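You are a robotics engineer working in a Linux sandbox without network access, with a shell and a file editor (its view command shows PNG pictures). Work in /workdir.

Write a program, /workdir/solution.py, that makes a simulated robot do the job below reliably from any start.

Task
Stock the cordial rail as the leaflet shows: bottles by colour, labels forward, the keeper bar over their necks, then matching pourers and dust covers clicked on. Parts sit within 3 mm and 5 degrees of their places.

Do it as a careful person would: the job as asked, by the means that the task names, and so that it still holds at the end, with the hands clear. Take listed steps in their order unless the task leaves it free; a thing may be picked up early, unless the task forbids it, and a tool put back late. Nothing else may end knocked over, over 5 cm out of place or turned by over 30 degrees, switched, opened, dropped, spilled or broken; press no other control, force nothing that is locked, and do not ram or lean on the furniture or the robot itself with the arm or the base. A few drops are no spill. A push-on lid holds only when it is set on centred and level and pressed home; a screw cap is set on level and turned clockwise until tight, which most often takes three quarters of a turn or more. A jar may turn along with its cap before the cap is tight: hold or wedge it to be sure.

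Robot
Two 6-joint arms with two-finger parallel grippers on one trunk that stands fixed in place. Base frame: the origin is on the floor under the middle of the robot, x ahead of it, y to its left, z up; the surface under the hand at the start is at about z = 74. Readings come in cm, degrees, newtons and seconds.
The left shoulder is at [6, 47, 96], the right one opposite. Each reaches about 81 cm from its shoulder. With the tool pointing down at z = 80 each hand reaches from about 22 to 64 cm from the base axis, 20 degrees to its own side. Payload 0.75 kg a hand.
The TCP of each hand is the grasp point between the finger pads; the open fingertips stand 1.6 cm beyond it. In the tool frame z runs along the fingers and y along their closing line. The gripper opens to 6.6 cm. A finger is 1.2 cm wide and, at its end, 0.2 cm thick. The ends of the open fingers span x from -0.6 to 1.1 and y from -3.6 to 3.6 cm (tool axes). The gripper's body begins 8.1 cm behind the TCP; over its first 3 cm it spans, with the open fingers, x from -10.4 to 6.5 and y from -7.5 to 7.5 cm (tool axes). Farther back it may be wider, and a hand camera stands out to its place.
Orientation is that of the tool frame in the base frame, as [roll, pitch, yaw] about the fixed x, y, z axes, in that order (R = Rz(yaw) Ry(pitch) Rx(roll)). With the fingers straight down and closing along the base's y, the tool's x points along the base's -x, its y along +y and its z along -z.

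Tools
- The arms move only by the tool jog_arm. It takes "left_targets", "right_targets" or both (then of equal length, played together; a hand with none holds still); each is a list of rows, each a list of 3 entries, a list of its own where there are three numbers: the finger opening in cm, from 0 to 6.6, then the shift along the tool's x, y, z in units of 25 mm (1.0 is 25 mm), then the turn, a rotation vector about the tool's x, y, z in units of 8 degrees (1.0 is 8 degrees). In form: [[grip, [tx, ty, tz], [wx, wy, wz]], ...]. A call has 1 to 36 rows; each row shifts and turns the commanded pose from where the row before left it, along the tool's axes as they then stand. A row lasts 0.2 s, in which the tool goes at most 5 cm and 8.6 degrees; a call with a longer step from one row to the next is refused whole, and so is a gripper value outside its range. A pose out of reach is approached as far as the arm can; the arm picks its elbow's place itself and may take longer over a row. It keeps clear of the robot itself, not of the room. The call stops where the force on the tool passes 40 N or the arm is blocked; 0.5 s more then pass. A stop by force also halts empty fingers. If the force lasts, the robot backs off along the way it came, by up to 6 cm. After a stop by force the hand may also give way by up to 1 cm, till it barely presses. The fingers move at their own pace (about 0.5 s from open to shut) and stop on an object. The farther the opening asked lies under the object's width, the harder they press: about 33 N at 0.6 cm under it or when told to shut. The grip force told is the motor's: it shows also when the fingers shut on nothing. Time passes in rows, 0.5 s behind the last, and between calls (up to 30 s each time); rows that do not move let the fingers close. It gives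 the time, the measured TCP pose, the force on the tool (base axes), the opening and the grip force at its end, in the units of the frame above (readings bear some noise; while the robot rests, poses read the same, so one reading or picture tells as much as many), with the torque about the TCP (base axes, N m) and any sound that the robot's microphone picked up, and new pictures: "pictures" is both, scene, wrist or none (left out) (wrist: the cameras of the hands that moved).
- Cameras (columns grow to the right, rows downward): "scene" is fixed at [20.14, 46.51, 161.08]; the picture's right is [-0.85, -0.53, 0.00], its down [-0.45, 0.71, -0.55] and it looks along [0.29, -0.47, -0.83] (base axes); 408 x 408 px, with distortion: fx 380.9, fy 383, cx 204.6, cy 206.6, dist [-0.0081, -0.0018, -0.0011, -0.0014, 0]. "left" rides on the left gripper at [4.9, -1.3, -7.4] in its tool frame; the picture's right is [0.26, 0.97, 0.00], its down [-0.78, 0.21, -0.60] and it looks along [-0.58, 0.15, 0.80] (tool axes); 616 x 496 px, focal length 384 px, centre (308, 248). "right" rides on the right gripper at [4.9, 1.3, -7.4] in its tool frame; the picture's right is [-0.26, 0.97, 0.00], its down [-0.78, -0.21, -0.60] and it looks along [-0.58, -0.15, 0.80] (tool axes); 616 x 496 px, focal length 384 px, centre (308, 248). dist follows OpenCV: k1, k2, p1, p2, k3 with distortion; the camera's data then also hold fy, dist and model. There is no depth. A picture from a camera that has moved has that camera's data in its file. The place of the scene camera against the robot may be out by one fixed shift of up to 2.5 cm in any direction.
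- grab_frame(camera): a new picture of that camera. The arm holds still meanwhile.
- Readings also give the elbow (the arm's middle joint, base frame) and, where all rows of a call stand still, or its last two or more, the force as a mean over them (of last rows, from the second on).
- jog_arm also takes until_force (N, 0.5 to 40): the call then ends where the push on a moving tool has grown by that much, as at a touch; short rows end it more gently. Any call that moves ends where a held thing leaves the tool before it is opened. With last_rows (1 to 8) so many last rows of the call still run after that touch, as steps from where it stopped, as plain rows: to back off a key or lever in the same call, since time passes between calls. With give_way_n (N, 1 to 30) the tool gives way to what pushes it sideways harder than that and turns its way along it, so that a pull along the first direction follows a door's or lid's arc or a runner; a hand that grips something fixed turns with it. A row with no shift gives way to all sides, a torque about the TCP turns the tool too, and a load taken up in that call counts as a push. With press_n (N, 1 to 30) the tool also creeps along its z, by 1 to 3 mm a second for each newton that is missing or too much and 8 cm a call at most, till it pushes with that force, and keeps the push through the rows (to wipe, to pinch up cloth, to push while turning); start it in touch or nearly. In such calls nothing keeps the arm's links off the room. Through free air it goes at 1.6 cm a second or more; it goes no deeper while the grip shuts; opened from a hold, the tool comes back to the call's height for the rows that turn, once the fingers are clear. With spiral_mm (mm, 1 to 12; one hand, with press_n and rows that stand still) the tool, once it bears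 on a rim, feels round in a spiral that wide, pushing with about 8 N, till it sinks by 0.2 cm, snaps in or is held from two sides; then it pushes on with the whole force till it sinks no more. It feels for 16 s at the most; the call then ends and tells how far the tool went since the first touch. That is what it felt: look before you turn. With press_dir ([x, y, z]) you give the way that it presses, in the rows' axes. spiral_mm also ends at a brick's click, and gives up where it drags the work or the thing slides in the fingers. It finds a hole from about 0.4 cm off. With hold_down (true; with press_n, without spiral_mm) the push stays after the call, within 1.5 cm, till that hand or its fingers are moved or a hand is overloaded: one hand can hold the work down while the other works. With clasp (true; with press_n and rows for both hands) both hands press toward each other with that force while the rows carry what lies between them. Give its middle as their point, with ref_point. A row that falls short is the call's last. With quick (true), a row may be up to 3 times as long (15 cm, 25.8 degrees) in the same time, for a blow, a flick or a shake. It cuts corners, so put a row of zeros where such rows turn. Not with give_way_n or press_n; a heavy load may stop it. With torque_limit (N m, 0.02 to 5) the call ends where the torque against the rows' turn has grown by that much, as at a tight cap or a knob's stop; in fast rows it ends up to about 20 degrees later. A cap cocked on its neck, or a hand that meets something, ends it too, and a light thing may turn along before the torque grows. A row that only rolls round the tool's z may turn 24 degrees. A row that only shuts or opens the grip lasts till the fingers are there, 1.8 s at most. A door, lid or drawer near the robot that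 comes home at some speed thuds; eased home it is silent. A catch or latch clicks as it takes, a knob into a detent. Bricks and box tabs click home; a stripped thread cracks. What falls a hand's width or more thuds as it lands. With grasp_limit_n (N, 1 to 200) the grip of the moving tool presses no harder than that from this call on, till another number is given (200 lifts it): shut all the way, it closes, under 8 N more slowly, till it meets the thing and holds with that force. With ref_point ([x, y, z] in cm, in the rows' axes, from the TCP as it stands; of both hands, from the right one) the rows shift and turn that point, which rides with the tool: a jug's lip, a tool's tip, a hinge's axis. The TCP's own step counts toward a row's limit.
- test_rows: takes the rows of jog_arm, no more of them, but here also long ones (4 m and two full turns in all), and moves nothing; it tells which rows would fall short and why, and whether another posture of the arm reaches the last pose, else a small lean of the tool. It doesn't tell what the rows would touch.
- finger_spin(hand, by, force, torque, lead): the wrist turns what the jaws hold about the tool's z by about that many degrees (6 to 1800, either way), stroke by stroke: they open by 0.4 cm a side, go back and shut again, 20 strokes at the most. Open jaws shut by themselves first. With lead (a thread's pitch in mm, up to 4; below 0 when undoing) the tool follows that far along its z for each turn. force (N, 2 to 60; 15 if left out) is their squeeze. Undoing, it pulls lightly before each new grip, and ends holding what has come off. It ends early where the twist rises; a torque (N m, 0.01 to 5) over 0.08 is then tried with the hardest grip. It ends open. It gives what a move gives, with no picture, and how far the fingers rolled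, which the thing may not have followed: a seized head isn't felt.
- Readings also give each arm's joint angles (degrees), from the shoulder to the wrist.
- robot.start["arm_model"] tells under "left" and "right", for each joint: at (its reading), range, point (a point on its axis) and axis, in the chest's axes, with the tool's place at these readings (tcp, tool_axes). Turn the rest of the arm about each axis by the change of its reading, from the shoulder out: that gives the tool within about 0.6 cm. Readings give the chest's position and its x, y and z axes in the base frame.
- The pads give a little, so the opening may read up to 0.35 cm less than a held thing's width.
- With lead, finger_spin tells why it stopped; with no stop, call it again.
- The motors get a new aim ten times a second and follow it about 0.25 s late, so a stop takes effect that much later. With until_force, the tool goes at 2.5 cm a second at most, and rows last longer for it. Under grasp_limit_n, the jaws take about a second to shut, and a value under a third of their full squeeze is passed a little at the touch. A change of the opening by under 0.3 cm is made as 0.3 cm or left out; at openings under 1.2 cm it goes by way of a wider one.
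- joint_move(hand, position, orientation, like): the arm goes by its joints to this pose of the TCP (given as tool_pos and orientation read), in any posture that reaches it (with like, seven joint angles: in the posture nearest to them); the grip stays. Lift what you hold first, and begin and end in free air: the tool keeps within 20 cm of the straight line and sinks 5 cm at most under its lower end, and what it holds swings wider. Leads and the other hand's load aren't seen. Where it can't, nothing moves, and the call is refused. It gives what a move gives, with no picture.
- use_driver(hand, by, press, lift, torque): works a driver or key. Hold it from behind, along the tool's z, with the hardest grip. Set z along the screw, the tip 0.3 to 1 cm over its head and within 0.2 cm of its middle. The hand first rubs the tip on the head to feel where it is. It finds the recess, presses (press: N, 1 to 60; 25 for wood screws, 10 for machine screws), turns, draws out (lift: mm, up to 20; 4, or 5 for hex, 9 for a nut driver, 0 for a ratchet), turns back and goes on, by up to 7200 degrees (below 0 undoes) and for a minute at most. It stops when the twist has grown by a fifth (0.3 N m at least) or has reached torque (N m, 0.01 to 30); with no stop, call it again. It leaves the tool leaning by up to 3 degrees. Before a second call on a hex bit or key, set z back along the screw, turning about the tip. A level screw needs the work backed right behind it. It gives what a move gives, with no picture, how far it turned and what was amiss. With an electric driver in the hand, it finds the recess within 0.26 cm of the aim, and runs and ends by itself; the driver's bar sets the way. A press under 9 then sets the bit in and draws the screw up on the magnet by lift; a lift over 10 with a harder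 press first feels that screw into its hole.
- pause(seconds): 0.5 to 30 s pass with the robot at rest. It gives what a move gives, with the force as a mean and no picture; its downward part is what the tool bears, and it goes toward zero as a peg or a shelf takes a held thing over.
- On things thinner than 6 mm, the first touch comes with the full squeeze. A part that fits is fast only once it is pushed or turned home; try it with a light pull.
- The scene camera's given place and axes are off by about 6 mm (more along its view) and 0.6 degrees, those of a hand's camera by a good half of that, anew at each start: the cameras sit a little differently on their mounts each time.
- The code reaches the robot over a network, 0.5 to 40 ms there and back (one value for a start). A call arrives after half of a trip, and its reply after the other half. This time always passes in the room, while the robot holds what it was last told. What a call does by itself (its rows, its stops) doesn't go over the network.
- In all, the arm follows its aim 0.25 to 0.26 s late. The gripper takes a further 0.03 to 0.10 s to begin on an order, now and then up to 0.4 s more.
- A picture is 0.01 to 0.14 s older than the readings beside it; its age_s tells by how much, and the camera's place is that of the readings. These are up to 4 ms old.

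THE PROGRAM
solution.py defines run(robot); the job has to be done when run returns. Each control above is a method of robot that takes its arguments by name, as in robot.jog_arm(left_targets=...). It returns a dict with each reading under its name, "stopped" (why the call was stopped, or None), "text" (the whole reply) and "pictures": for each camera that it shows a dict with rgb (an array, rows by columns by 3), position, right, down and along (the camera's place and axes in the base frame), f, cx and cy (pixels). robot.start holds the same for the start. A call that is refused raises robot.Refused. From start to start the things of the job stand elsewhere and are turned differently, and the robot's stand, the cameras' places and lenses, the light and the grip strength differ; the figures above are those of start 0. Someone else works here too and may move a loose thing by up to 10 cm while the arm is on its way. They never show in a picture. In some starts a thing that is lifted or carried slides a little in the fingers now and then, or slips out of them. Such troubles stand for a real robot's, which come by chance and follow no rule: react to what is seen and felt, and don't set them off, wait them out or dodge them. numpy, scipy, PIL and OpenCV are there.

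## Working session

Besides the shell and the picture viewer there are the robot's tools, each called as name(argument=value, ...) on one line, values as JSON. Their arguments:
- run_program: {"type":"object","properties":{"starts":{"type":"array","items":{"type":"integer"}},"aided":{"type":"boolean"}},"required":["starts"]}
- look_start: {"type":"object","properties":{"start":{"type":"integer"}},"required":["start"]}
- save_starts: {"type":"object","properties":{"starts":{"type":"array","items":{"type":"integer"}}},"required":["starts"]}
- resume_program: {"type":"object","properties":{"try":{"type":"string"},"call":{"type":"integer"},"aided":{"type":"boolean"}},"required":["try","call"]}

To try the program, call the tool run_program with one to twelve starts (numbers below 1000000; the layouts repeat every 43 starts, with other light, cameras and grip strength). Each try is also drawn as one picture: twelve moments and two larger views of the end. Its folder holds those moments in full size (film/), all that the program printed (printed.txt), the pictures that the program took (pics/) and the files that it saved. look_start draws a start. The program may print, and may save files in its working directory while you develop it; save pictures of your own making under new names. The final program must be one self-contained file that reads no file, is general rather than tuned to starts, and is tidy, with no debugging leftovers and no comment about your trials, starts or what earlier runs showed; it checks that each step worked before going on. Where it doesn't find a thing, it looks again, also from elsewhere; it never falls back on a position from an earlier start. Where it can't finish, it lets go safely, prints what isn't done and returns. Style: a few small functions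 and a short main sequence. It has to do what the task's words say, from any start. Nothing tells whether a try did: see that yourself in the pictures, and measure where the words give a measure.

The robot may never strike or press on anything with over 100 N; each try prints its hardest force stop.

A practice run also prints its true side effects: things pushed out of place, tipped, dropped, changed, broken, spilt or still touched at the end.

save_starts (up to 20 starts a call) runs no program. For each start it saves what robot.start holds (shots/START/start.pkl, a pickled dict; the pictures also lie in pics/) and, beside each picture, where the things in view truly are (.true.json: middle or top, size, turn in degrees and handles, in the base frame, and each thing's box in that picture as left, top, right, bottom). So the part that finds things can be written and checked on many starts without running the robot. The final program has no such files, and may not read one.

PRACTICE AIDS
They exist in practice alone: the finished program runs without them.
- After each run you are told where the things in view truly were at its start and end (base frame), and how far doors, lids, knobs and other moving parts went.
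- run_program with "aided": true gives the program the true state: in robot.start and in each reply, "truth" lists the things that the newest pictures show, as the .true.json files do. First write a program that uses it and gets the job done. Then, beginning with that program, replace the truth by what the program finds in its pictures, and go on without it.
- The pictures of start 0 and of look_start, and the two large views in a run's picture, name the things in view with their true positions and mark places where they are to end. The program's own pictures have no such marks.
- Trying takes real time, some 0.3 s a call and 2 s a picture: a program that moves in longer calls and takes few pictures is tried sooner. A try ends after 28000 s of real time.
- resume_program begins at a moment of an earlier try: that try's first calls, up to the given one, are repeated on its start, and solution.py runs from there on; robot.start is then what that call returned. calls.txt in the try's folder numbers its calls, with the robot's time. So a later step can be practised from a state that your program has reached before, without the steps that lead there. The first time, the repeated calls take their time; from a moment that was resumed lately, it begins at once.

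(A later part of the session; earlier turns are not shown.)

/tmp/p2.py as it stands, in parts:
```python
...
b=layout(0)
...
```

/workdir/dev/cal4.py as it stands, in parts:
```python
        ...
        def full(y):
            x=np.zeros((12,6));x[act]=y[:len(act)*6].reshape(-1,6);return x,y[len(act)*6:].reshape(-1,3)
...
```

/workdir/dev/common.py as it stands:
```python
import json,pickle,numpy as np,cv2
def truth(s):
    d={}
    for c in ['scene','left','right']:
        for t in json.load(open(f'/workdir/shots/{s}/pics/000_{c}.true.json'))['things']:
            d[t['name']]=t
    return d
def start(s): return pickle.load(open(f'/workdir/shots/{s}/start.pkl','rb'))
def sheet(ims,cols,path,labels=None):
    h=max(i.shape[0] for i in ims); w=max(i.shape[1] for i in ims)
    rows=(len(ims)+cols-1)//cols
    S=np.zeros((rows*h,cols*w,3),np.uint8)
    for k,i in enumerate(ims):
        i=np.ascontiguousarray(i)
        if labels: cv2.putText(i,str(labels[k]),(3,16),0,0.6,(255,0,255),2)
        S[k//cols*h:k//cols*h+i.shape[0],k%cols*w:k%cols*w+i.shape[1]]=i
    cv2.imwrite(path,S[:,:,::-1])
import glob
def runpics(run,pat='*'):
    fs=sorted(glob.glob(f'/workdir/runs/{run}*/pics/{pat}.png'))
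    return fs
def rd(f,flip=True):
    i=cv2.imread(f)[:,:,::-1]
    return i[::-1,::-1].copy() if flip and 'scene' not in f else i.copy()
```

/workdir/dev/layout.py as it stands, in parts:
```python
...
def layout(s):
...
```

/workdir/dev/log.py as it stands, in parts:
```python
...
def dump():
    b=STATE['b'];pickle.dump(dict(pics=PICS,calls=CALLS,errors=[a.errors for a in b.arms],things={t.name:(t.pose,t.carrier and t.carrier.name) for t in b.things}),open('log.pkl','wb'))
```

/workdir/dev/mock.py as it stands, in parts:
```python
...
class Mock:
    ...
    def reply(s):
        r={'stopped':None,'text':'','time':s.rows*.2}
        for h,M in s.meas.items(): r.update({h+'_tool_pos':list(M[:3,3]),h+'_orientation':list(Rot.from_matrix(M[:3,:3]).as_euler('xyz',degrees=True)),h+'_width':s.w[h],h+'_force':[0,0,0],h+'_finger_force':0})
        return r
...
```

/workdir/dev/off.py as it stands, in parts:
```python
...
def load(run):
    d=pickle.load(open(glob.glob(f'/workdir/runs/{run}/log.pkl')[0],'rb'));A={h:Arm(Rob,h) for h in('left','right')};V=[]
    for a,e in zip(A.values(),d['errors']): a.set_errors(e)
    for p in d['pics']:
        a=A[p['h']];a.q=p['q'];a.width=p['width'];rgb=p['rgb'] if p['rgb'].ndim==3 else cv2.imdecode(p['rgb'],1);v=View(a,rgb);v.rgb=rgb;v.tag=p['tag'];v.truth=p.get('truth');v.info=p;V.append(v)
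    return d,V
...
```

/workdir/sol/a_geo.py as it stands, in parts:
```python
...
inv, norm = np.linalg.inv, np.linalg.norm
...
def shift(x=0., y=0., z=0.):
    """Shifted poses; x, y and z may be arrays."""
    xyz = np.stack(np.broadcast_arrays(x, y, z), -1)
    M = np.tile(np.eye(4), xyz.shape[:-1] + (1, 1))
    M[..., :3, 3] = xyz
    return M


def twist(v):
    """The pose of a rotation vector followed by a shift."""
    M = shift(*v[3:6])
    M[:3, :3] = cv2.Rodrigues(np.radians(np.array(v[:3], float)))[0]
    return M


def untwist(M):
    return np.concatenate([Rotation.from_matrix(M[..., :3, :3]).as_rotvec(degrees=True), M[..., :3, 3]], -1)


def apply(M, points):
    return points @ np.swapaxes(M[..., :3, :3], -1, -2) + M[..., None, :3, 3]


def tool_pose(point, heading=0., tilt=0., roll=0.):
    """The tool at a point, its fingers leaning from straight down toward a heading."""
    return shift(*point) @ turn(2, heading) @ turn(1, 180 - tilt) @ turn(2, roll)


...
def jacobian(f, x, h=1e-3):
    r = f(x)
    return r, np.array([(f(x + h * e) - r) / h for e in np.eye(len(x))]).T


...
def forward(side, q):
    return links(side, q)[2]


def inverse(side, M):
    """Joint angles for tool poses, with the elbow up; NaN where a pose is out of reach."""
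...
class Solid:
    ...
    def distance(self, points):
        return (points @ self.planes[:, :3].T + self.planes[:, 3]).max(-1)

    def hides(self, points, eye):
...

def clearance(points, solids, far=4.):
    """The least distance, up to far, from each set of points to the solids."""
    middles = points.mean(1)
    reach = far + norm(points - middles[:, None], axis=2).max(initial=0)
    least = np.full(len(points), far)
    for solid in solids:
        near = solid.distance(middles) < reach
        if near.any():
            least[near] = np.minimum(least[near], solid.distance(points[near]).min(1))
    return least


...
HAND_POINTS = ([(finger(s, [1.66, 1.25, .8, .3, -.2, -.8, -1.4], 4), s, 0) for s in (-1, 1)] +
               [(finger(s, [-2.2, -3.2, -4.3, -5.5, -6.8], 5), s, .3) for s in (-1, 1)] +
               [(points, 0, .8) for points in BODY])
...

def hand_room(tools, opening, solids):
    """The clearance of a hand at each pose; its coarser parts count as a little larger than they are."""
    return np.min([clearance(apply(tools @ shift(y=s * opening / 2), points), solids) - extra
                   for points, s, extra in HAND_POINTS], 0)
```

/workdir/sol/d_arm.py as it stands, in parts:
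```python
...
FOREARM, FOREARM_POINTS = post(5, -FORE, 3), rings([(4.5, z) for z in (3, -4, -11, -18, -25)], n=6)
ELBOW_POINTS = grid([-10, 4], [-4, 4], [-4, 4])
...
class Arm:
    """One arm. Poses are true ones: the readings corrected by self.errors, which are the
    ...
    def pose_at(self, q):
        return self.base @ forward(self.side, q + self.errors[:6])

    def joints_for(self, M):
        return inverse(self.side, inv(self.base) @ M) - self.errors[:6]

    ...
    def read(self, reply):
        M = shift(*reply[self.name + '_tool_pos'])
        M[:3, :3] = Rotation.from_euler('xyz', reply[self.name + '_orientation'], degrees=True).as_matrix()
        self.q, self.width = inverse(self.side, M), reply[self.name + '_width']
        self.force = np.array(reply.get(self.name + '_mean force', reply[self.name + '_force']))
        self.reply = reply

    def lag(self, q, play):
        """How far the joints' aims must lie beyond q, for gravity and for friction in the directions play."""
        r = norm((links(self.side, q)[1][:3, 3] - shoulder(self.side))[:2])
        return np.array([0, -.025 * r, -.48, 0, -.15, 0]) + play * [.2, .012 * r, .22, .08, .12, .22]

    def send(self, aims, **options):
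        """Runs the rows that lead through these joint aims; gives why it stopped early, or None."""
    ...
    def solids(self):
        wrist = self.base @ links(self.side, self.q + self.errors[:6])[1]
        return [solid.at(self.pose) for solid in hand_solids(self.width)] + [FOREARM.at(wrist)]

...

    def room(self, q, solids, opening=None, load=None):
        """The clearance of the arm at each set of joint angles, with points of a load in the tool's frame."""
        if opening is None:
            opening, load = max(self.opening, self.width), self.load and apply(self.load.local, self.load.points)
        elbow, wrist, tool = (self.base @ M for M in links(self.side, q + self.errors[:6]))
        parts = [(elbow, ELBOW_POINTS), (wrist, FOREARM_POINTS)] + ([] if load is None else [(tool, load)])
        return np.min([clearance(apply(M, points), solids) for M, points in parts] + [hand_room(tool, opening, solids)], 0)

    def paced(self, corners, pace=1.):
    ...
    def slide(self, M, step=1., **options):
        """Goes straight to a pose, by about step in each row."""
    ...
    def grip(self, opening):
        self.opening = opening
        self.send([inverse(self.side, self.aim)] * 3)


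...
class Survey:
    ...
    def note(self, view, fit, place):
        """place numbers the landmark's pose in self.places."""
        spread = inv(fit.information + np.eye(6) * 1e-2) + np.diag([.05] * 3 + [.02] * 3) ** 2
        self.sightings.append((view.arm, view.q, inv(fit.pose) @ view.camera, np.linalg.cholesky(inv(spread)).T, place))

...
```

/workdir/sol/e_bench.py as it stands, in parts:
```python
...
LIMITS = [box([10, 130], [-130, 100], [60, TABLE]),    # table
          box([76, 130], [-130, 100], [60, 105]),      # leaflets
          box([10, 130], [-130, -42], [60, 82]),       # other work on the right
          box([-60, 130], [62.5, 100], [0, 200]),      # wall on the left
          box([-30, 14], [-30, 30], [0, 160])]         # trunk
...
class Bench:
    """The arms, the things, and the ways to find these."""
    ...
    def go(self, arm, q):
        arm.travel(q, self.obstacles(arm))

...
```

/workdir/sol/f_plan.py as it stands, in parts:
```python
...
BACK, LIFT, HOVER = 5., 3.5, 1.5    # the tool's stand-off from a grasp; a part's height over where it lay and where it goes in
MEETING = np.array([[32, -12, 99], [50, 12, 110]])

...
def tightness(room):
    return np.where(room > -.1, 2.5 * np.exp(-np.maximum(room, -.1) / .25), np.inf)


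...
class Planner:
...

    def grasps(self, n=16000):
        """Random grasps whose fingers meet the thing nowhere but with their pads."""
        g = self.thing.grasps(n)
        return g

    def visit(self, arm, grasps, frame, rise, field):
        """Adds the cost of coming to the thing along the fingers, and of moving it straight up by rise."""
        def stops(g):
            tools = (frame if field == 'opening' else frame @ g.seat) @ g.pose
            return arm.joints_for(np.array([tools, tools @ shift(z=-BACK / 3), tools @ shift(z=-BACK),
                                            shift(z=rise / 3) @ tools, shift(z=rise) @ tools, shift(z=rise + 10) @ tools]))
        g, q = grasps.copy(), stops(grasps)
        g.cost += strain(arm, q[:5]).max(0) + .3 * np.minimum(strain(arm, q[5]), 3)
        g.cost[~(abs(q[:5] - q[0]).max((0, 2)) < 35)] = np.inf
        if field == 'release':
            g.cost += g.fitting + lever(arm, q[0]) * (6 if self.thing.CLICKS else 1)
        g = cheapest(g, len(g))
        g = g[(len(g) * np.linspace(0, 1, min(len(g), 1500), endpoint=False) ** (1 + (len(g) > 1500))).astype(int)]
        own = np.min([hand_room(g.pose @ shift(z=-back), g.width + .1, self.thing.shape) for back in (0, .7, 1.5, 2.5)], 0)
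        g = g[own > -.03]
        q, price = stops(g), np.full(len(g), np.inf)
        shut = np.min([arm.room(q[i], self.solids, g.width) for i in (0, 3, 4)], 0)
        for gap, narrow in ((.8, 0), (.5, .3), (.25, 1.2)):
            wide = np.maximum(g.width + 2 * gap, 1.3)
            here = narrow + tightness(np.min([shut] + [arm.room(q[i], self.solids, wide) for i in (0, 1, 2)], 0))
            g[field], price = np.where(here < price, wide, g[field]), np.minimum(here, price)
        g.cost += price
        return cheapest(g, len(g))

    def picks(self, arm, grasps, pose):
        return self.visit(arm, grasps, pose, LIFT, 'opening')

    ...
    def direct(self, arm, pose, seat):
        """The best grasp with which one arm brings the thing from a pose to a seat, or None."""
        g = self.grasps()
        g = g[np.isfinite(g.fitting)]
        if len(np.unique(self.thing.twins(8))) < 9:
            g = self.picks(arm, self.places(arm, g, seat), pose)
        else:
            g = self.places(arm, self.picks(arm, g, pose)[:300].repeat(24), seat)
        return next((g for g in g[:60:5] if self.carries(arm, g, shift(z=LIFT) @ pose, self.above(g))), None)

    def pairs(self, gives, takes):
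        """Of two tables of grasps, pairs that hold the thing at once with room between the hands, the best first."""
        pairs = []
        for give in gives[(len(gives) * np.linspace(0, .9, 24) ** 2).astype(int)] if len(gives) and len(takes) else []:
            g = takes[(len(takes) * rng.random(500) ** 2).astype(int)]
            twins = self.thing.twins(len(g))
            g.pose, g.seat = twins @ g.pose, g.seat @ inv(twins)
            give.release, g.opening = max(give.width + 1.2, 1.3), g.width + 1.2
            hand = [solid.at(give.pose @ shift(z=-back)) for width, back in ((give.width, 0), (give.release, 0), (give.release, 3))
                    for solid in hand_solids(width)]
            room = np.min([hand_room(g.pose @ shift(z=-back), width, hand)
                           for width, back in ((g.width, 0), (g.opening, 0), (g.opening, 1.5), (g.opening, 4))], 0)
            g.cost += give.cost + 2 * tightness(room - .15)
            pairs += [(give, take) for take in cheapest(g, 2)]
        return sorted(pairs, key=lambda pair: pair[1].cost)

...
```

```bash
cd /workdir; cat dev/mk.sh dev/log.py dev/wrap.py dev/t_survey.py dev/mock.py dev/off.py dev/layout.py; cat /tmp/p1.py /tmp/p2.py
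```

```text
#!/bin/bash
cd /workdir; cat sol/[a-y]_*.py dev/log.py "$@" dev/wrap.py > solution.py; python3 -m py_compile solution.py


# ---- development logging
import pickle,time,sys
np.set_printoptions(precision=2,suppress=True,linewidth=220)
TRUTH={};PICS=[];CALLS=[];STATE={};TAG=['']
def note(*a): print(f'[{len(CALLS)}]',*a)
class Spy:
    def __init__(s,r): s.r=r;s.start=r.start;s.Refused=r.Refused;s.keep(r.start)
    def keep(s,rep):
        for t in rep.get('truth') or []:
            o=TRUTH.get(t['name'])
            if o and norm(np.array(o['centre'])-t['centre'])>1.5 and not any(a.load for a in STATE['b'].arms): note('MOVED',t['name'],o['centre'],t['centre'],o['yaw'],t['yaw'],t['tilt'],[a.pose[:3,3] for a in STATE['b'].arms])
            TRUTH[t['name']]=t
    def __getattr__(s,n):
        def f(**k):
            rep=getattr(s.r,n)(**k);s.keep(rep)
            CALLS.append((n,k,{a:b for a,b in rep.items() if a not in('pictures','truth')}))
            if n=='grab_frame':
                b=STATE['b'];arm=getattr(b,k['camera'])
                PICS.append(dict(h=arm.name,q=arm.q,width=arm.width,call=len(CALLS),tag=TAG[0],truth=dict(TRUTH),other=(b.other(arm).q,b.other(arm).width),things={t.name:(t.pose,t.carrier and t.carrier.name) for t in b.things}))
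            else:
                snd=[f'{a}: {v}' for a,v in rep.items() if ('sound' in a or 'heard' in a) and v]
                if rep.get('stopped') or snd: note('!!',rep.get('stopped'),snd)
            return rep
        return f
_Bench=Bench
def Bench(robot):
    b=STATE['b']=_Bench(robot);return b
def dump():
    b=STATE['b'];pickle.dump(dict(pics=PICS,calls=CALLS,errors=[a.errors for a in b.arms],things={t.name:(t.pose,t.carrier and t.carrier.name) for t in b.things}),open('log.pkl','wb'))

def run(robot):
    import traceback
    out=sys.stdout;sys.stdout=open('out.txt','w',buffering=1);t0=time.time();c0=time.process_time()
    try: main(Spy(robot))
    except Exception as e:
        traceback.print_exc(file=sys.stdout);print('ERR',repr(e)[:200],file=out)
    note('real',round(time.time()-t0),'cpu',round(time.process_time()-c0),'pics',len(PICS));dump()
    sys.stdout=out
_sight=_Bench.sight
def sight(s,v,m):
    r=_sight(s,v,m);note(v.arm.name,m.name,r and round(r,1),s.marks.get(m),None if m.pose is None else untwist(m.pose)[2:5]);return r
_Bench.sight=sight
def main(robot):
    b=Bench(robot);L,R=b.arms
    b.park(R);TAG[0]='rail'
    vs=b.calibrate(L,[b.rail],grid(range(32,70,4),range(-14,32,4),[77]));TAG[0]='front';note('votes',b.find_front(L))
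    TAG[0]='bottles'
    for q in varied(b.viewpoints(L,grid(range(34,60,4),range(24,58,4),[83]),(28,38)),L.q,3): b.look(L,q)
    TAG[0]='labels';c=np.array(TRUTH['bottle board']['centre'])
    C=b.viewpoints(L,c+grid([-6,0,6],[-6,0,6],[4,14]),(22,30),55,np.array([-1.,0,0]));note(len(C))
    for q in varied(C,L.q,3): b.look(L,q)
    b.park(L);TAG[0]='board'
    vs=b.calibrate(R,[b.board,b.bar],grid(range(28,70,4),range(-32,0,4),[75]))
    TAG[0]='rail2'
    for q in varied(b.viewpoints(R,apply(b.rail.pose,b.rail.outline),(24,40),60),R.q,2): b.sight(b.look(R,q),b.rail)
    note(b.survey.solve().round());note(L.errors);note(R.errors)
import sys,numpy as np,runpy,os
sys.path.insert(0,'/workdir/dev')
from common import truth,start
from scipy.spatial.transform import Rotation as Rot
class Mock:
    class Refused(Exception): pass
    def __init__(s,n,G):
        s.G=G;s.n=n;st=start(n);s.M={};s.w={'left':6.6,'right':6.6};s.truth=list(truth(n).values());s.calls=0;s.rows=0;s.pics=0
        for h in s.w:
            M=np.eye(4);M[:3,:3]=Rot.from_euler('xyz',st[h+'_orientation'],degrees=True).as_matrix();M[:3,3]=st[h+'_tool_pos'];s.M[h]=M
        s.meas=dict(s.M);s.start=s.reply();s.start['pictures']=st['pictures'];s.start['truth']=s.truth
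    def reply(s):
        r={'stopped':None,'text':'','time':s.rows*.2}
        for h,M in s.meas.items(): r.update({h+'_tool_pos':list(M[:3,3]),h+'_orientation':list(Rot.from_matrix(M[:3,:3]).as_euler('xyz',degrees=True)),h+'_width':s.w[h],h+'_force':[0,0,0],h+'_finger_force':0})
        return r
    def jog_arm(s,**k):
        G=s.G;s.calls+=1
        for h in s.w:
            side=1 if h=='right' else -1
            for g,t,w in k.get(h+'_targets',[]):
                assert np.linalg.norm(t)<=2 and np.linalg.norm(w)<=8.6/8 and 0<=g<=6.6
                s.M[h]=s.M[h]@G['twist'](np.r_[np.array(w)*8,np.array(t)*2.5]);s.w[h]=g;s.rows+=1
                c=G['inverse'](side,s.M[h]);q=G['inverse'](side,s.meas[h]);assert not np.isnan(c).any(),'aim out of reach'
                r=np.linalg.norm((G['links'](side,c)[1][:3,3]-G['shoulder'](side))[:2]);c=c-[0,-.025*r,-.48,0,-.15,0];d=np.array([.2,.012*r,.22,.08,.12,.22])
                s.meas[h]=G['forward'](side,np.clip(q,c-d,c+d))
        return s.reply()
    def grab_frame(s,camera):
        s.pics+=1;return {'pictures':{camera:s.start['pictures'][camera]},'truth':s.truth}
if __name__=='__main__':
    os.chdir('/workdir/tmp');G=runpy.run_path('/workdir/solution.py')
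    for n in sys.argv[1:]: G['main'](Mock(int(n),G))
import glob,pickle,sys,os
sys.path.insert(0,'/workdir/dev')
for f in sorted(glob.glob('/workdir/sol/[a-y]_*.py')): exec(compile(open(f).read(),f,'exec'))
from common import sheet,truth,start
np.set_printoptions(precision=2,suppress=True,linewidth=200)
class Rob: start=start(0)
def load(run):
    d=pickle.load(open(glob.glob(f'/workdir/runs/{run}/log.pkl')[0],'rb'));A={h:Arm(Rob,h) for h in('left','right')};V=[]
    for a,e in zip(A.values(),d['errors']): a.set_errors(e)
    for p in d['pics']:
        a=A[p['h']];a.q=p['q'];a.width=p['width'];rgb=p['rgb'] if p['rgb'].ndim==3 else cv2.imdecode(p['rgb'],1);v=View(a,rgb);v.rgb=rgb;v.tag=p['tag'];v.truth=p.get('truth');v.info=p;V.append(v)
    return d,V
def gauge(d,V):
    t=V[-1].truth['cordial rail'];M=shift(*t['centre'][:2],74)@turn(2,t['yaw']);R=d['rail']
    if R[:3,0]@M[:3,0]<0: M=M@turn(2,180)
    return shift(*(R[:3,3]-M[:3,3]))
def crop(v,P,half,size,draw=None):
    u=project(inv(v.camera),np.array([P]))[0];h=half*384/norm(v.camera[:3,3]-P);s=size/2/h
    A=np.array([[-s,0,size/2+s*u[0]],[0,-s,size/2+s*u[1]]]);im=cv2.warpAffine(v.rgb,A,(size,size),flags=cv2.INTER_CUBIC)
    for pts,col in draw or []:
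        for p in pts@A[:,:2].T+A[:,2]: cv2.circle(im,(int(p[0]*16),int(p[1]*16)),16,col,-1,cv2.LINE_AA,4)
    return im
def replay(run):
    p=glob.glob(f'/workdir/runs/{run}')[0];d=pickle.load(open(p+'/log.pkl','rb'));b=Bench(Rob);V=[]
    for a,e in zip(b.arms,d['errors']): a.set_errors(e)
    files=sorted(f for f in glob.glob(p+'/pics/*.png') if not os.path.basename(f).startswith('000'))
    assert len(files)==len(d['pics']),(len(files),len(d['pics']))
    for f,p in zip(files,d['pics']):
        a=getattr(b,p['h']);a.q=p['q'];a.width=p['width'];o=b.other(a);o.q,o.width=p['other'];rgb=cv2.imread(f)[:,:,::-1].copy()
        v=View(a,rgb,o.solids());v.rgb=rgb;v.tag=p['tag'];v.truth=p['truth'];v.info=p;V.append(v)
    return b,d,V
def overlay(v,things,img=None):
    im=(v.rgb if img is None else img).copy()
    for t in things:
        M=inv(v.camera)@t.pose;E=t.edges(inv(M)[:3,3]);E=E[v.sees(apply(t.pose,E[:,:3]))]
        for p in project(M,E[:,:3]): cv2.circle(im,(int(p[0]*16),int(p[1]*16)),12,(255,0,255),-1,cv2.LINE_AA,4)
    return im[::-1,::-1].copy()
exec(open('/workdir/dev/off.py').read())
import time
FR=dict(green='apple',red='cherry',yellow='lemon',blue='blueberry')
def layout(s):
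    T=truth(s);Rob.start=start(s);b=Bench(Rob);b.limits=LIMITS;F=truth(s)
    for k in range(s%43,46,43): T={**truth(k),**T}
    def flat(t,z,dy=0): return shift(*t['centre'][:2],z)@turn(2,t['yaw']+dy)
    if 'pourer board' not in T or 'cordial rail' not in T: return None
    b.rail.put(flat(T['cordial rail'],74));b.board.put(flat(T['pourer board'],74,90));b.bar.put(b.board.pose@Board.BAR)
    for th in b.bottles:
        if FR[th.colour]+' cordial bottle' not in T: return None
        th.put(flat(T[FR[th.colour]+' cordial bottle'],74.8))
    for th in b.pourers+b.covers:
        if th.name not in T: continue
        t=T[th.name];best=None
        for sg in(1,-1):
            h=t['size'][2];off=(71 if isinstance(th,Pourer) else 83)*sg*(t['tilt']>1)
            M=shift(*t['centre'])@turn(2,t['yaw']+off)@turn(1,t['tilt'])@shift(z=-h/2);c=clearance(apply(M,th.points)[None],b.solids(th))[0]
            if best is None or c>best[0]: best=c,M
        th.put(best[1])
    for a in b.arms: a.q=a.joints_for(tool_pose([36,-42*a.side,108],0,10))
    return b
def seat(b,th): return th.base.pose@th.seat
def desc(pose,G):
    M=pose@G;return f'tilt {np.degrees(np.arccos(-M[2,2])):.0f} cam {"over" if M[2,0]>0 else "under"}'
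exec(open('layout.py').read())
for s in map(int,sys.argv[1:]):
    b=layout(s)
    if b is None: print(s,'incomplete');continue
    t0=time.time();out=[]
    far=sorted(range(4),key=lambda i:-norm(seat(b,b.bottles[i])[:3,3]-shoulder(-1)))
    for th in [b.bottles[i] for i in far]+[b.bar]+[b.pourers[i] for i in far]+[b.covers[i] for i in far]:
        if th.pose is not None:
            r=Planner(b,th).route()
            if not r: out.append(th.name[:8]+' NONE')
            else:
                g=r[2] if r[3] is None else r[3];M=th.base.pose@g.seat@g.pose
                out.append(f'{r[0]:.1f}{r[1].name[0].upper()}{"" if r[3] is None else ">"}{np.degrees(np.arccos(-M[2,2])):.0f}{"o" if M[2,0]>0 else "u"}')
        th.put(seat(b,th),th.base)
    print(s,' '.join(out),round(time.time()-t0),flush=True)
exec(open('layout.py').read())
import cProfile,pstats
b=layout(0)
for th in b.bottles+[b.bar]+b.pourers[1:]: th.put(seat(b,th),th.base)
cProfile.run('Planner(b,b.pourers[0]).route()','/tmp/prof');pstats.Stats('/tmp/prof').sort_stats('cumtime').print_stats(16)
```

View /workdir/start0/pics/000_scene.png

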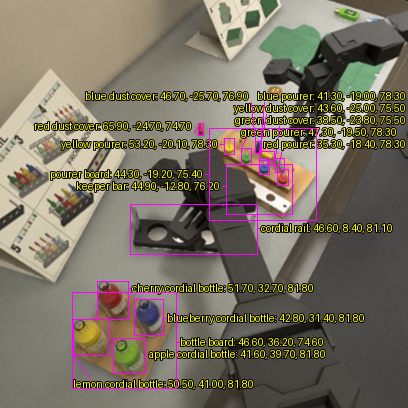

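```bash
cd /workdir; python3 - <<'E'
import re
p='sol/a_geo.py';s=open(p).read()
s=s.replace('''        return (points @ self.planes[:, :3].T + self.planes[:, 3]).max(-1)
''','''        planes = self.planes.astype(np.float32)
        heights = planes[:, :3] @ points.reshape(-1, 3).T
        heights += planes[:, 3:]
        return heights.max(0).reshape(points.shape[:-1])
''')
s=s.replace('''def clearance(points, solids, far=4.):
    """The least distance, up to far, from each set of points to the solids."""
    middles = points.mean(1)
    reach = far + norm(points - middles[:, None], axis=2).max(initial=0)
    least = np.full(len(points), far)
    for solid in solids:
        near = solid.distance(middles) < reach
        if near.any():
            least[near] = np.minimum(least[near], solid.distance(points[near]).min(1))
    return least
''','''def clearance(poses, points, solids, least):
    """Lowers least to the distance from the points, moved to each of the poses, to the solids."""
    middle = points.mean(0)
    middles, radius = apply(poses, middle[None])[:, 0].astype(np.float32), norm(points - middle, axis=1).max()
    least = np.where(np.isnan(middles[:, 0]), -np.inf, least)
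    rows, points = poses[:, :3].astype(np.float32), np.c_[points, np.ones(len(points))].astype(np.float32)
    centres = np.array([solid.centre for solid in solids]).reshape(-1, 3)
    outside = np.maximum(np.nanmin(middles, 0, initial=1e3) - centres, centres - np.nanmax(middles, 0, initial=-1e3))
    for solid, gap in zip(solids, norm(outside.clip(0), axis=1) - radius - least.max(initial=0)):
        near = gap < solid.radius and (solid.distance(middles) < radius + least) & (least > -1)
        if np.any(near):
            least[near] = np.minimum(least[near], solid.distance(points @ np.swapaxes(rows[near], 1, 2)).min(1))
    return least
''')
s=s.replace('''def hand_room(tools, opening, solids):
    """The clearance of a hand at each pose; its coarser parts count as a little larger than they are."""
    return np.min([clearance(apply(tools @ shift(y=s * opening / 2), points), solids) - extra
                   for points, s, extra in HAND_POINTS], 0)''','''def hand_room(tools, opening, solids, least=2.5):
    """The clearance of a hand at each pose, if under least; its coarser parts count as a little larger than they are."""
    for points, s, extra in HAND_POINTS:
        least = clearance(tools @ shift(y=s * opening / 2), points, solids, least + extra) - extra
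    return least''')
open(p,'w').write(s)
p='sol/d_arm.py';s=open(p).read()
s=s.replace('''    def room(self, q, solids, opening=None, load=None):
        """The clearance of the arm at each set of joint angles, with points of a load in the tool's frame."""''','''    def room(self, q, solids, opening=None, load=None, least=2.5):
        """The clearance of the arm, if under least, at each set of joint angles, with points of a load in the tool's frame."""''')
s=s.replace('''        parts = [(elbow, ELBOW_POINTS), (wrist, FOREARM_POINTS)] + ([] if load is None else [(tool, load)])
        return np.min([clearance(apply(M, points), solids) for M, points in parts] + [hand_room(tool, opening, solids)], 0)
''','''        for M, points in ((elbow, ELBOW_POINTS), (wrist, FOREARM_POINTS), (tool, load)):
            least = least if points is None else clearance(M, points, solids, least)
        return hand_room(tool, opening, solids, least)
''')
open(p,'w').write(s)
p='sol/f_plan.py';s=open(p).read()
s=s.replace('''        own = np.min([hand_room(g.pose @ shift(z=-back), g.width + .1, self.thing.shape) for back in (0, .7, 1.5, 2.5)], 0)
        g = g[own > -.03]
        q, price = stops(g), np.full(len(g), np.inf)
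        shut = np.min([arm.room(q[i], self.solids, g.width) for i in (0, 3, 4)], 0)
        for gap, narrow in ((.8, 0), (.5, .3), (.25, 1.2)):
            wide = np.maximum(g.width + 2 * gap, 1.3)
            here = narrow + tightness(np.min([shut] + [arm.room(q[i], self.solids, wide) for i in (0, 1, 2)], 0))
''','''        for back in (0, .7, 1.5, 2.5):
            g = g[hand_room(g.pose @ shift(z=-back), g.width + .1, self.thing.shape, 0) > -.03]
        q, price, shut = stops(g), np.full(len(g), np.inf), 1.
        for i in (0, 3, 4):
            shut = arm.room(q[i], self.solids, g.width, least=shut)
        for gap, narrow in ((.8, 0), (.5, .3), (.25, 1.2)):
            wide, room = np.maximum(g.width + 2 * gap, 1.3), np.where(price > narrow + tightness(shut), shut, -np.inf)
            for i in (0, 1, 2):
                room = hand_room(arm.pose_at(q[i]), wide, self.solids, room)
            here = narrow + tightness(room)
''')
s=s.replace('''        q, price, shut = stops(g), np.full(len(g), np.inf), 1.
        for i in (0, 3, 4):
''','''        q, price, shut = stops(g), np.full(len(g), np.inf), 1.
        for i in (0, 2, 3, 4):
''')
s=s.replace('''            room = np.min([hand_room(g.pose @ shift(z=-back), width, hand)
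                           for width, back in ((g.width, 0), (g.opening, 0), (g.opening, 1.5), (g.opening, 4))], 0)
''','''            room = 1.
            for width, back in ((g.width, 0), (g.opening, 0), (g.opening, 1.5), (g.opening, 4)):
                room = hand_room(g.pose @ shift(z=-back), width, hand, room)
''')
s=s.replace('''    def grasps(self, n=16000):
        """Random grasps whose fingers meet the thing nowhere but with their pads."""
        g = self.thing.grasps(n)
        return g

''','').replace('self.grasps()','self.thing.grasps(SAMPLES)').replace("self.picks(arm, self.thing.grasps(SAMPLES), thing.pose)","self.picks(arm, thing.grasps(SAMPLES), thing.pose)")
s=s.replace('MEETING = np','SAMPLES = 16000\nMEETING = np')
open(p,'w').write(s)
p='dev/layout.py';s=open(p).read()
s=s.replace("clearance(apply(M,th.points)[None],b.solids(th))[0]","clearance(M[None],th.points,b.solids(th),4.)[0]")
open(p,'w').write(s)
E
cd dev; python3 /tmp/p2.py | head -30; python3 /tmp/p1.py 0
```

```text
Fri Jan  1 03:48:46 2027    /tmp/prof

         1325996 function calls (1321470 primitive calls) in 2.672 seconds

   Ordered by: cumulative time
   List reduced from 248 to 16 due to restriction <16>

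   ncalls  tottime  percall  cumtime  percall filename:lineno(function)
        1    0.000    0.000    2.672    2.672 {built-in method builtins.exec}
        1    0.000    0.000    2.672    2.672 <string>:1(<module>)
        1    0.001    0.001    2.671    2.671 /workdir/sol/f_plan.py:133(route)
        2    0.001    0.001    1.793    0.897 /workdir/sol/f_plan.py:125(passed)
      303    0.057    0.000    1.778    0.006 /workdir/sol/a_geo.py:200(hand_room)
     2640    0.470    0.000    1.706    0.001 /workdir/sol/a_geo.py:162(clearance)
        8    0.006    0.001    1.471    0.184 /workdir/sol/f_plan.py:37(visit)
        4    0.002    0.001    0.774    0.194 /workdir/sol/f_plan.py:67(places)
        2    0.006    0.003    0.768    0.384 /workdir/sol/f_plan.py:90(pairs)
        4    0.000    0.000    0.704    0.176 /workdir/sol/f_plan.py:64(picks)
    32430    0.416    0.000    0.582    0.000 /workdir/sol/a_geo.py:121(distance)
      103    0.001    0.000    0.537    0.005 /workdir/sol/d_arm.py:98(room)
        2    0.001    0.000    0.461    0.230 /workdir/sol/f_plan.py:80(direct)
   140305    0.407    0.000    0.407    0.000 {method 'reduce' of 'numpy.ufunc' objects}
        8    0.009    0.001    0.342    0.043 /workdir/sol/f_plan.py:107(meeting)
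       16    0.034    0.002    0.332    0.021 /workdir/sol/f_plan.py:39(stops)


0 0.6L19u 0.5L12u 0.4L8u 0.3L7o 9.1R>90u 6.7R>84o 6.6R>82o 6.5R>85o 6.0R12o blue dus NONE 8.3R>24u red dust NONE 7.3R>11u 19
```

```bash
cd /workdir; cat > dev/t_give.py <<'E'
def main(robot):
    b=Bench(robot);L,R=b.arms;rec=[];b.limits=LIMITS
    for heading,tilt,roll in ((0,0,0),(-90,40,0),(40,45,180)):
        L.grip(0)
        M=tool_pose([27,21,90],heading,tilt,roll);q=L.joints_for(M);note(q)
        b.go(L,q);L.slide(tool_pose([27,21,78.5],heading,tilt,roll));f0=L.force
        M=L.pose;play=L.play
        for k in range(1,30):
            q=L.joints_for(shift(z=-.3*k)@M);L.send([q+L.lag(q,play)]);note(k,(L.pose-M)[:3,3],L.force)
            if (L.pose-M)[2,3]+.3*k>.5: break
        q0=L.q;a0=inverse(-1,L.aim);J=jacobian(lambda q:forward(-1,q)[:3,3],q0)[1]*180/np.pi/100
        for F in ([0,0,-5],[0,0,-10],[0,0,-15],[3,0,-15],[-3,0,-15],[0,3,-15],[0,-3,-15],[0,0,-22],[0,0,-15],[0,0,-5]):
            aim=a0+np.array([.5,.15,.2,1.5,.75,1.5])*(J.T@F);s=L.send([aim]*3)
            T=np.array(L.reply['left_torque']);rec.append((heading,aim,L.q,L.force,T));note(F,aim-L.q,L.force,T,(L.pose-M)[:3,3],s)
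        L.send([a0]);L.slide(tool_pose([27,21,90],heading,tilt,roll))
    pickle.dump(rec,open('rec.pkl','wb'))
E
dev/mk.sh dev/t_give.py
```

```text
(no output)
```

run_program(starts=[0], aided=true)

```text
start 0: the program ran to its end; ended at 68 s after 55 calls; force stops 2, the hardest at 45 N; side effects: none; picture: runs/020_start0/film.png
truly, at the start (base frame, cm): cordial rail middle [46.6, 8.4, 81.1], turned 27.0 degrees; keeper bar middle [44.9, -12.8, 76.2], turned -5.0 degrees; apple cordial bottle middle [41.6, 39.7, 81.8], turned -82.0 degrees; cherry cordial bottle middle [51.7, 32.7, 81.8], turned -82.0 degrees; lemon cordial bottle middle [50.5, 41.0, 81.8], turned -82.0 degrees; blueberry cordial bottle middle [42.8, 31.4, 81.8], turned -82.0 degrees; green pourer middle [47.3, -19.5, 78.3], turned -95.0 degrees; green dust cover middle [38.5, -23.8, 75.5], turned 140.0 degrees; red pourer middle [35.3, -18.4, 78.3], turned -95.0 degrees; red dust cover middle [65.9, -24.7, 74.7], turned 26.0 degrees; yellow pourer middle [53.2, -20.1, 78.3], turned -95.0 degrees; yellow dust cover middle [43.6, -25.0, 75.5], turned -2.0 degrees; blue pourer middle [41.3, -19.0, 78.3], turned -95.0 degrees; blue dust cover middle [46.7, -25.7, 76.9], turned -95.0 degrees; pourer board middle [44.3, -19.2, 75.4], turned -95.0 degrees; bottle board middle [46.6, 36.2, 74.6], turned -82.0 degrees
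truly, at the end (base frame, cm): cordial rail middle [46.6, 8.4, 81.1], turned 27.0 degrees; keeper bar middle [44.9, -12.8, 76.2], turned -5.0 degrees; apple cordial bottle middle [41.6, 39.7, 81.8], turned -82.0 degrees; cherry cordial bottle middle [51.7, 32.7, 81.8], turned -82.0 degrees; lemon cordial bottle middle [50.5, 41.0, 81.8], turned -82.0 degrees; blueberry cordial bottle middle [42.8, 31.4, 81.8], turned -82.0 degrees; green pourer middle [47.3, -19.5, 78.3], turned -95.0 degrees; green dust cover middle [38.5, -23.8, 75.5], turned 140.0 degrees; red pourer middle [35.3, -18.4, 78.3], turned -95.0 degrees; red dust cover middle [65.9, -24.7, 74.7], turned 26.0 degrees; yellow pourer middle [53.2, -20.1, 78.3], turned -95.0 degrees; yellow dust cover middle [43.6, -25.0, 75.5], turned -2.0 degrees; blue pourer middle [41.3, -19.0, 78.3], turned -95.0 degrees; blue dust cover middle [46.7, -25.7, 76.9], turned -95.0 degrees; pourer board middle [44.3, -19.2, 75.4], turned -95.0 degrees; bottle board middle [46.6, 36.2, 74.6], turned -82.0 degrees
ERR Failed('the left arm has no free way')
```

```bash
cd /workdir; cut -c1-170 runs/020_start0/out.txt
```

```text
[1] [ 51.07   3.54 117.79  -0.    58.68  51.07]
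[4] 1 [ 0.01 -0.02 -0.26] [ 1.7 -0.7  3.3]
[5] 2 [ 0.01 -0.01 -0.58] [ 2.2 -0.3  2.3]
[6] 3 [ 0.01 -0.02 -0.85] [ 1.4 -0.8  2. ]
[7] 4 [ 0.02 -0.04 -1.11] [ 1.5 -0.2  2.7]
[8] 5 [ 0.01 -0.03 -1.47] [ 1.  -0.2  2.2]
[9] 6 [ 0.01 -0.04 -1.71] [ 0.4 -1.   3.7]
[10] 7 [ 0.02 -0.05 -2.05] [ 1.3 -0.1  3.4]
[11] 8 [-0.   -0.05 -2.32] [ 1.6 -0.8  3.4]
[12] 9 [ 0.   -0.03 -2.7 ] [ 1.  -0.9  2. ]
[13] 10 [-0.01 -0.03 -2.96] [ 0.4 -0.5  3.1]
[14] 11 [-0.04 -0.01 -3.13] [-1.4  1.3 11. ]
[15] 12 [-0.03 -0.01 -3.13] [-2.2  3.4 20.3]
[16] 13 [-0.02 -0.01 -3.13] [-2.8  4.9 28.1]
[17] [0, 0, -5] [ 0.12  1.17 -0.2   0.23 -1.45  0.11] [-4.54  6.92 30.04] [0.   0.22 0.  ] [-0.02 -0.01 -3.13] None
[18] [0, 0, -10] [ 0.07  1.45 -0.08  0.38 -1.35 -0.06] [-3.08  5.45 35.77] [ 0.21  0.49 -0.05] [-0.02 -0.01 -3.13] None
[19] !! stopped in row 3 (left hand): the force on the tool passed its limit at 44 N (the readings are from after the stop); the commanded pose is now the measured one []
[19] [0, 0, -15] [-0.01  1.67  0.15  0.03 -1.14  0.16] [-3.54  4.52 37.58] [-0.05 -0.01  0.05] [-0.04 -0.17 -3.13] stopped in row 3 (left hand): the force on the tool pas
[20] [3, 0, -15] [-0.51  1.59 -0.01  0.11 -1.22 -0.12] [-6.2   3.31 23.05] [ 0.13  0.37 -0.09] [ 0.02 -0.21 -3.14] None
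[21] [-3, 0, -15] [ 0.44  1.73  0.27  0.3  -0.6   0.2 ] [-1.32  4.01 23.6 ] [ 0.1   0.25 -0.09] [ 0.01 -0.2  -3.14] None
[22] [0, 3, -15] [-0.25  1.75  0.31 -0.35 -0.52  0.22] [-2.98  0.66 23.53] [0.22 0.28 0.12] [ 0.02 -0.19 -3.14] None
[23] [0, -3, -15] [ 0.34  1.59 -0.08  0.23 -1.25  0.17] [-4.22  5.92 23.63] [ 0.17  0.29 -0.08] [ 0.01 -0.22 -3.14] None
[24] [0, 0, -22] [ 0.05  2.01  0.36 -0.06 -0.88  0.2 ] [-4.1   5.02 28.3 ] [0.19 0.36 0.09] [ 0.02 -0.21 -3.14] None
[25] [0, 0, -15] [ 0.04  1.67  0.12 -0.06 -0.89  0.19] [-4.76  4.45 23.88] [0.18 0.28 0.01] [ 0.01 -0.21 -3.14] None
[26] [0, 0, -5] [-0.07  1.13 -0.15  0.33 -1.03 -0.16] [-5.81  5.05 17.12] [-0.01  0.14  0.  ] [ 0.01 -0.2  -3.14] None
[29] [  32.07   -4.77  139.42   60.75   38.63 -105.08]
[32] 1 [ 0.01  0.01 -0.27] [-2.2  2.   4.4]
[33] 2 [-0.04  0.03 -0.6 ] [-2.1  2.2  3.3]
[34] 3 [-0.04  0.05 -0.91] [-2.6  2.3  2.9]
[35] 4 [-0.06  0.05 -1.25] [-3.   1.6  3.3]
[36] 5 [-0.06  0.05 -1.52] [-2.9  1.7  3.5]
[37] 6 [-0.09  0.04 -1.86] [-2.6  2.4  3.6]
[38] 7 [-0.07  0.06 -2.15] [-1.7  2.   3.7]
[39] 8 [-0.06  0.04 -2.38] [-3.4  1.4  3.5]
[40] 9 [-0.02  0.06 -2.5 ] [-5.4  8.  15.4]
[41] 10 [ 0.03  0.07 -2.51] [-7.7 14.8 27.2]
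[42] !! stopped in row 1 (left hand): the force on the tool passed its limit at 45 N (the readings are from after the stop); the commanded pose is now the measured one []
[42] 11 [ 0.03  0.07 -2.48] [0.7 0.1 1. ]
[43] [0, 0, -5] [ 0.01  0.21  0.18 -0.03 -0.38 -0.19] [-0.7   0.97  4.39] [-0.08  0.06  0.03] [ 0.04  0.09 -2.51] None
[44] [0, 0, -10] [-0.04  0.49  0.32 -0.12 -0.73 -0.33] [ 0.18 -1.43  5.54] [-0.16  0.03  0.  ] [ 0.04  0.09 -2.51] None
[45] [0, 0, -15] [-0.27  0.89  0.44 -0.42 -0.78 -0.41] [ 0.37 -1.47 10.  ] [-0.27 -0.07 -0.05] [ 0.04  0.08 -2.51] None
[46] [3, 0, -15] [-0.66  0.84  0.31  0.52 -0.82 -0.68] [-3.4  -0.71 11.33] [-0.18 -0.01  0.01] [ 0.04  0.08 -2.51] None
[47] [-3, 0, -15] [ 0.12  0.99  0.76 -0.46 -0.57 -0.32] [ 1.9  -0.97 11.54] [-0.18 -0.1  -0.03] [ 0.03  0.08 -2.51] None
[48] [0, 3, -15] [-0.59  0.96  0.67 -0.06 -1.03 -0.32] [ 0.46 -3.57  9.95] [-0.21  0.   -0.05] [ 0.03  0.08 -2.51] None
[49] [0, -3, -15] [-0.04  0.92  0.41  0.12 -0.22 -0.92] [-1.53  1.42 10.48] [-0.08 -0.04 -0.01] [ 0.04  0.07 -2.51] None
[50] [0, 0, -22] [-0.38  1.31  0.65 -0.48 -1.21 -0.1 ] [-0.57 -1.09 16.43] [-0.28 -0.02 -0.05] [ 0.03  0.08 -2.51] None
[51] [0, 0, -15] [-0.29  0.94  0.64  0.44 -0.59 -0.96] [-0.72 -1.51 10.67] [0.05 0.04 0.09] [ 0.04  0.07 -2.51] None
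[52] [0, 0, -5] [-0.28  0.41  0.21 -0.01  0.16 -0.33] [-0.41  1.5   6.78] [ 0.13  0.03 -0.02] [ 0.04  0.07 -2.51] None
[55] [ 73.82  15.07 114.94 -41.73  76.35 -46.13]
Traceback (most recent call last):
  File "solution.py", line 1248, in run
    try: main(Spy(robot))
         ~~~~^^^^^^^^^^^^
  File "solution.py", line 1233, in main
    b.go(L,q);L.slide(tool_pose([27,21,78.5],heading,tilt,roll));f0=L.force
    ~~~~^^^^^
  File "solution.py", line 960, in go
    arm.travel(q, self.obstacles(arm))
    ~~~~~~~~~~^^^^^^^^^^^^^^^^^^^^^^^^
  File "solution.py", line 850, in travel
    raise Failed(f'the {self.name} arm has no free way')
<run_path>.Failed: the left arm has no free way
[55] real 52 cpu 1 pics 0
```

```bash
cd /workdir/dev; cat > /tmp/g.py <<'E'
exec(open('off.py').read())
d=pickle.load(open('../runs/020_start0/log.pkl','rb'))
a=Arm(Rob,'left');M=forward(-1,a.q);rows=[]
for i,(n,k,r) in enumerate(d['calls']):
    if 'left_targets' not in k: continue
    for g,t,w in k['left_targets']: M=M@twist(np.r_[np.array(w)*8,np.array(t)*2.5])
    a.read(r)
    if r['stopped']: M=forward(-1,a.q)
    q=a.q;T0=forward(-1,q);J=jacobian(lambda q:np.r_[forward(-1,q)[:3,3]/100*180/np.pi,untwist(forward(-1,q)@inv(T0))[:3]],q)[1]
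    rows.append((i+1,*(inverse(-1,M)-q),*(-J.T@np.r_[a.force,r['left_torque']])))
R=np.array(rows)
for lo,hi in((10,18),(20,26),(38,41),(43,52)):
    X=R[(R[:,0]>=lo)&(R[:,0]<=hi)];print(lo,hi)
    for j in range(6):
        p=np.polyfit(X[:,7+j],X[:,1+j],1);print(' q',j+1,p,np.ptp(X[:,7+j]).round(2),np.std(np.polyval(p,X[:,7+j])-X[:,1+j]).round(2))
print(R[(R[:,0]>=42)&(R[:,0]<=52)])
E
python3 /tmp/g.py
```

```text
10 18
 q 1 [-0.01  0.24] 0.4 0.02
 q 2 [0.21 0.44] 9.56 0.08
 q 3 [0.04 0.48] 1.86 0.08
 q 4 [-0.19  0.44] 0.17 0.06
 q 5 [ 0.56 -0.13] 1.95 0.1
 q 6 [-0.43 -0.04] 0.1 0.06
20 26
 q 1 [0.65 0.18] 1.45 0.09
 q 2 [0.23 0.17] 3.75 0.03
 q 3 [ 0.17 -0.04] 3.14 0.08
 q 4 [0.84 0.19] 0.5 0.18
 q 5 [0.69 0.  ] 0.94 0.12
 q 6 [-0.67  0.1 ] 0.21 0.14
38 41
 q 1 [0.39 0.19] 1.62 0.07
 q 2 [0.17 0.58] 5.0 0.08
 q 3 [ 0.09 -0.25] 2.49 0.02
 q 4 [2.09 0.21] 0.54 0.03
 q 5 [0.57 0.45] 1.2 0.08
 q 6 [ 2.76 -0.79] 0.09 0.07
43 52
 q 1 [ 0.55 -0.09] 1.28 0.13
 q 2 [ 0.26 -0.01] 4.2 0.08
 q 3 [0.19 0.2 ] 2.57 0.09
 q 4 [1.22 0.2 ] 0.55 0.26
 q 5 [0.55 0.17] 1.96 0.2
 q 6 [ 1.63 -0.47] 0.18 0.26
[[42.    0.    0.    0.    0.    0.   -0.    0.18  0.44  0.39 -0.07 -0.03  0.04]
 [43.    0.01  0.21  0.18 -0.03 -0.38 -0.19  0.05  1.15  0.07 -0.05 -0.54 -0.06]
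 [44.   -0.04  0.49  0.32 -0.12 -0.73 -0.33 -0.25  1.98  1.17 -0.22 -1.05 -0.02]
 [45.   -0.27  0.89  0.44 -0.42 -0.78 -0.41 -0.26  3.56  1.99 -0.3  -1.69  0.08]
 [46.   -0.66  0.84  0.31  0.52 -0.82 -0.68 -1.02  3.16  0.46  0.05 -1.88 -0.  ]
 [47.    0.12  0.99  0.76 -0.46 -0.57 -0.32  0.26  4.23  2.64 -0.5  -1.61  0.09]
 [48.   -0.59  0.96  0.67 -0.06 -1.03 -0.32 -0.68  3.69  2.42 -0.37 -1.93  0.04]
 [49.   -0.04  0.92  0.41  0.12 -0.22 -0.92 -0.11  2.96  0.54 -0.04 -1.25  0.03]
 [50.   -0.38  1.31  0.65 -0.48 -1.21 -0.1  -0.43  5.35  2.36 -0.34 -2.49  0.05]
 [51.   -0.29  0.94  0.64  0.44 -0.59 -0.96 -0.41  3.33  1.42 -0.3  -1.52 -0.09]
 [52.   -0.28  0.41  0.21 -0.01  0.16 -0.33  0.19  1.81  0.29 -0.03 -0.54 -0.  ]]
```

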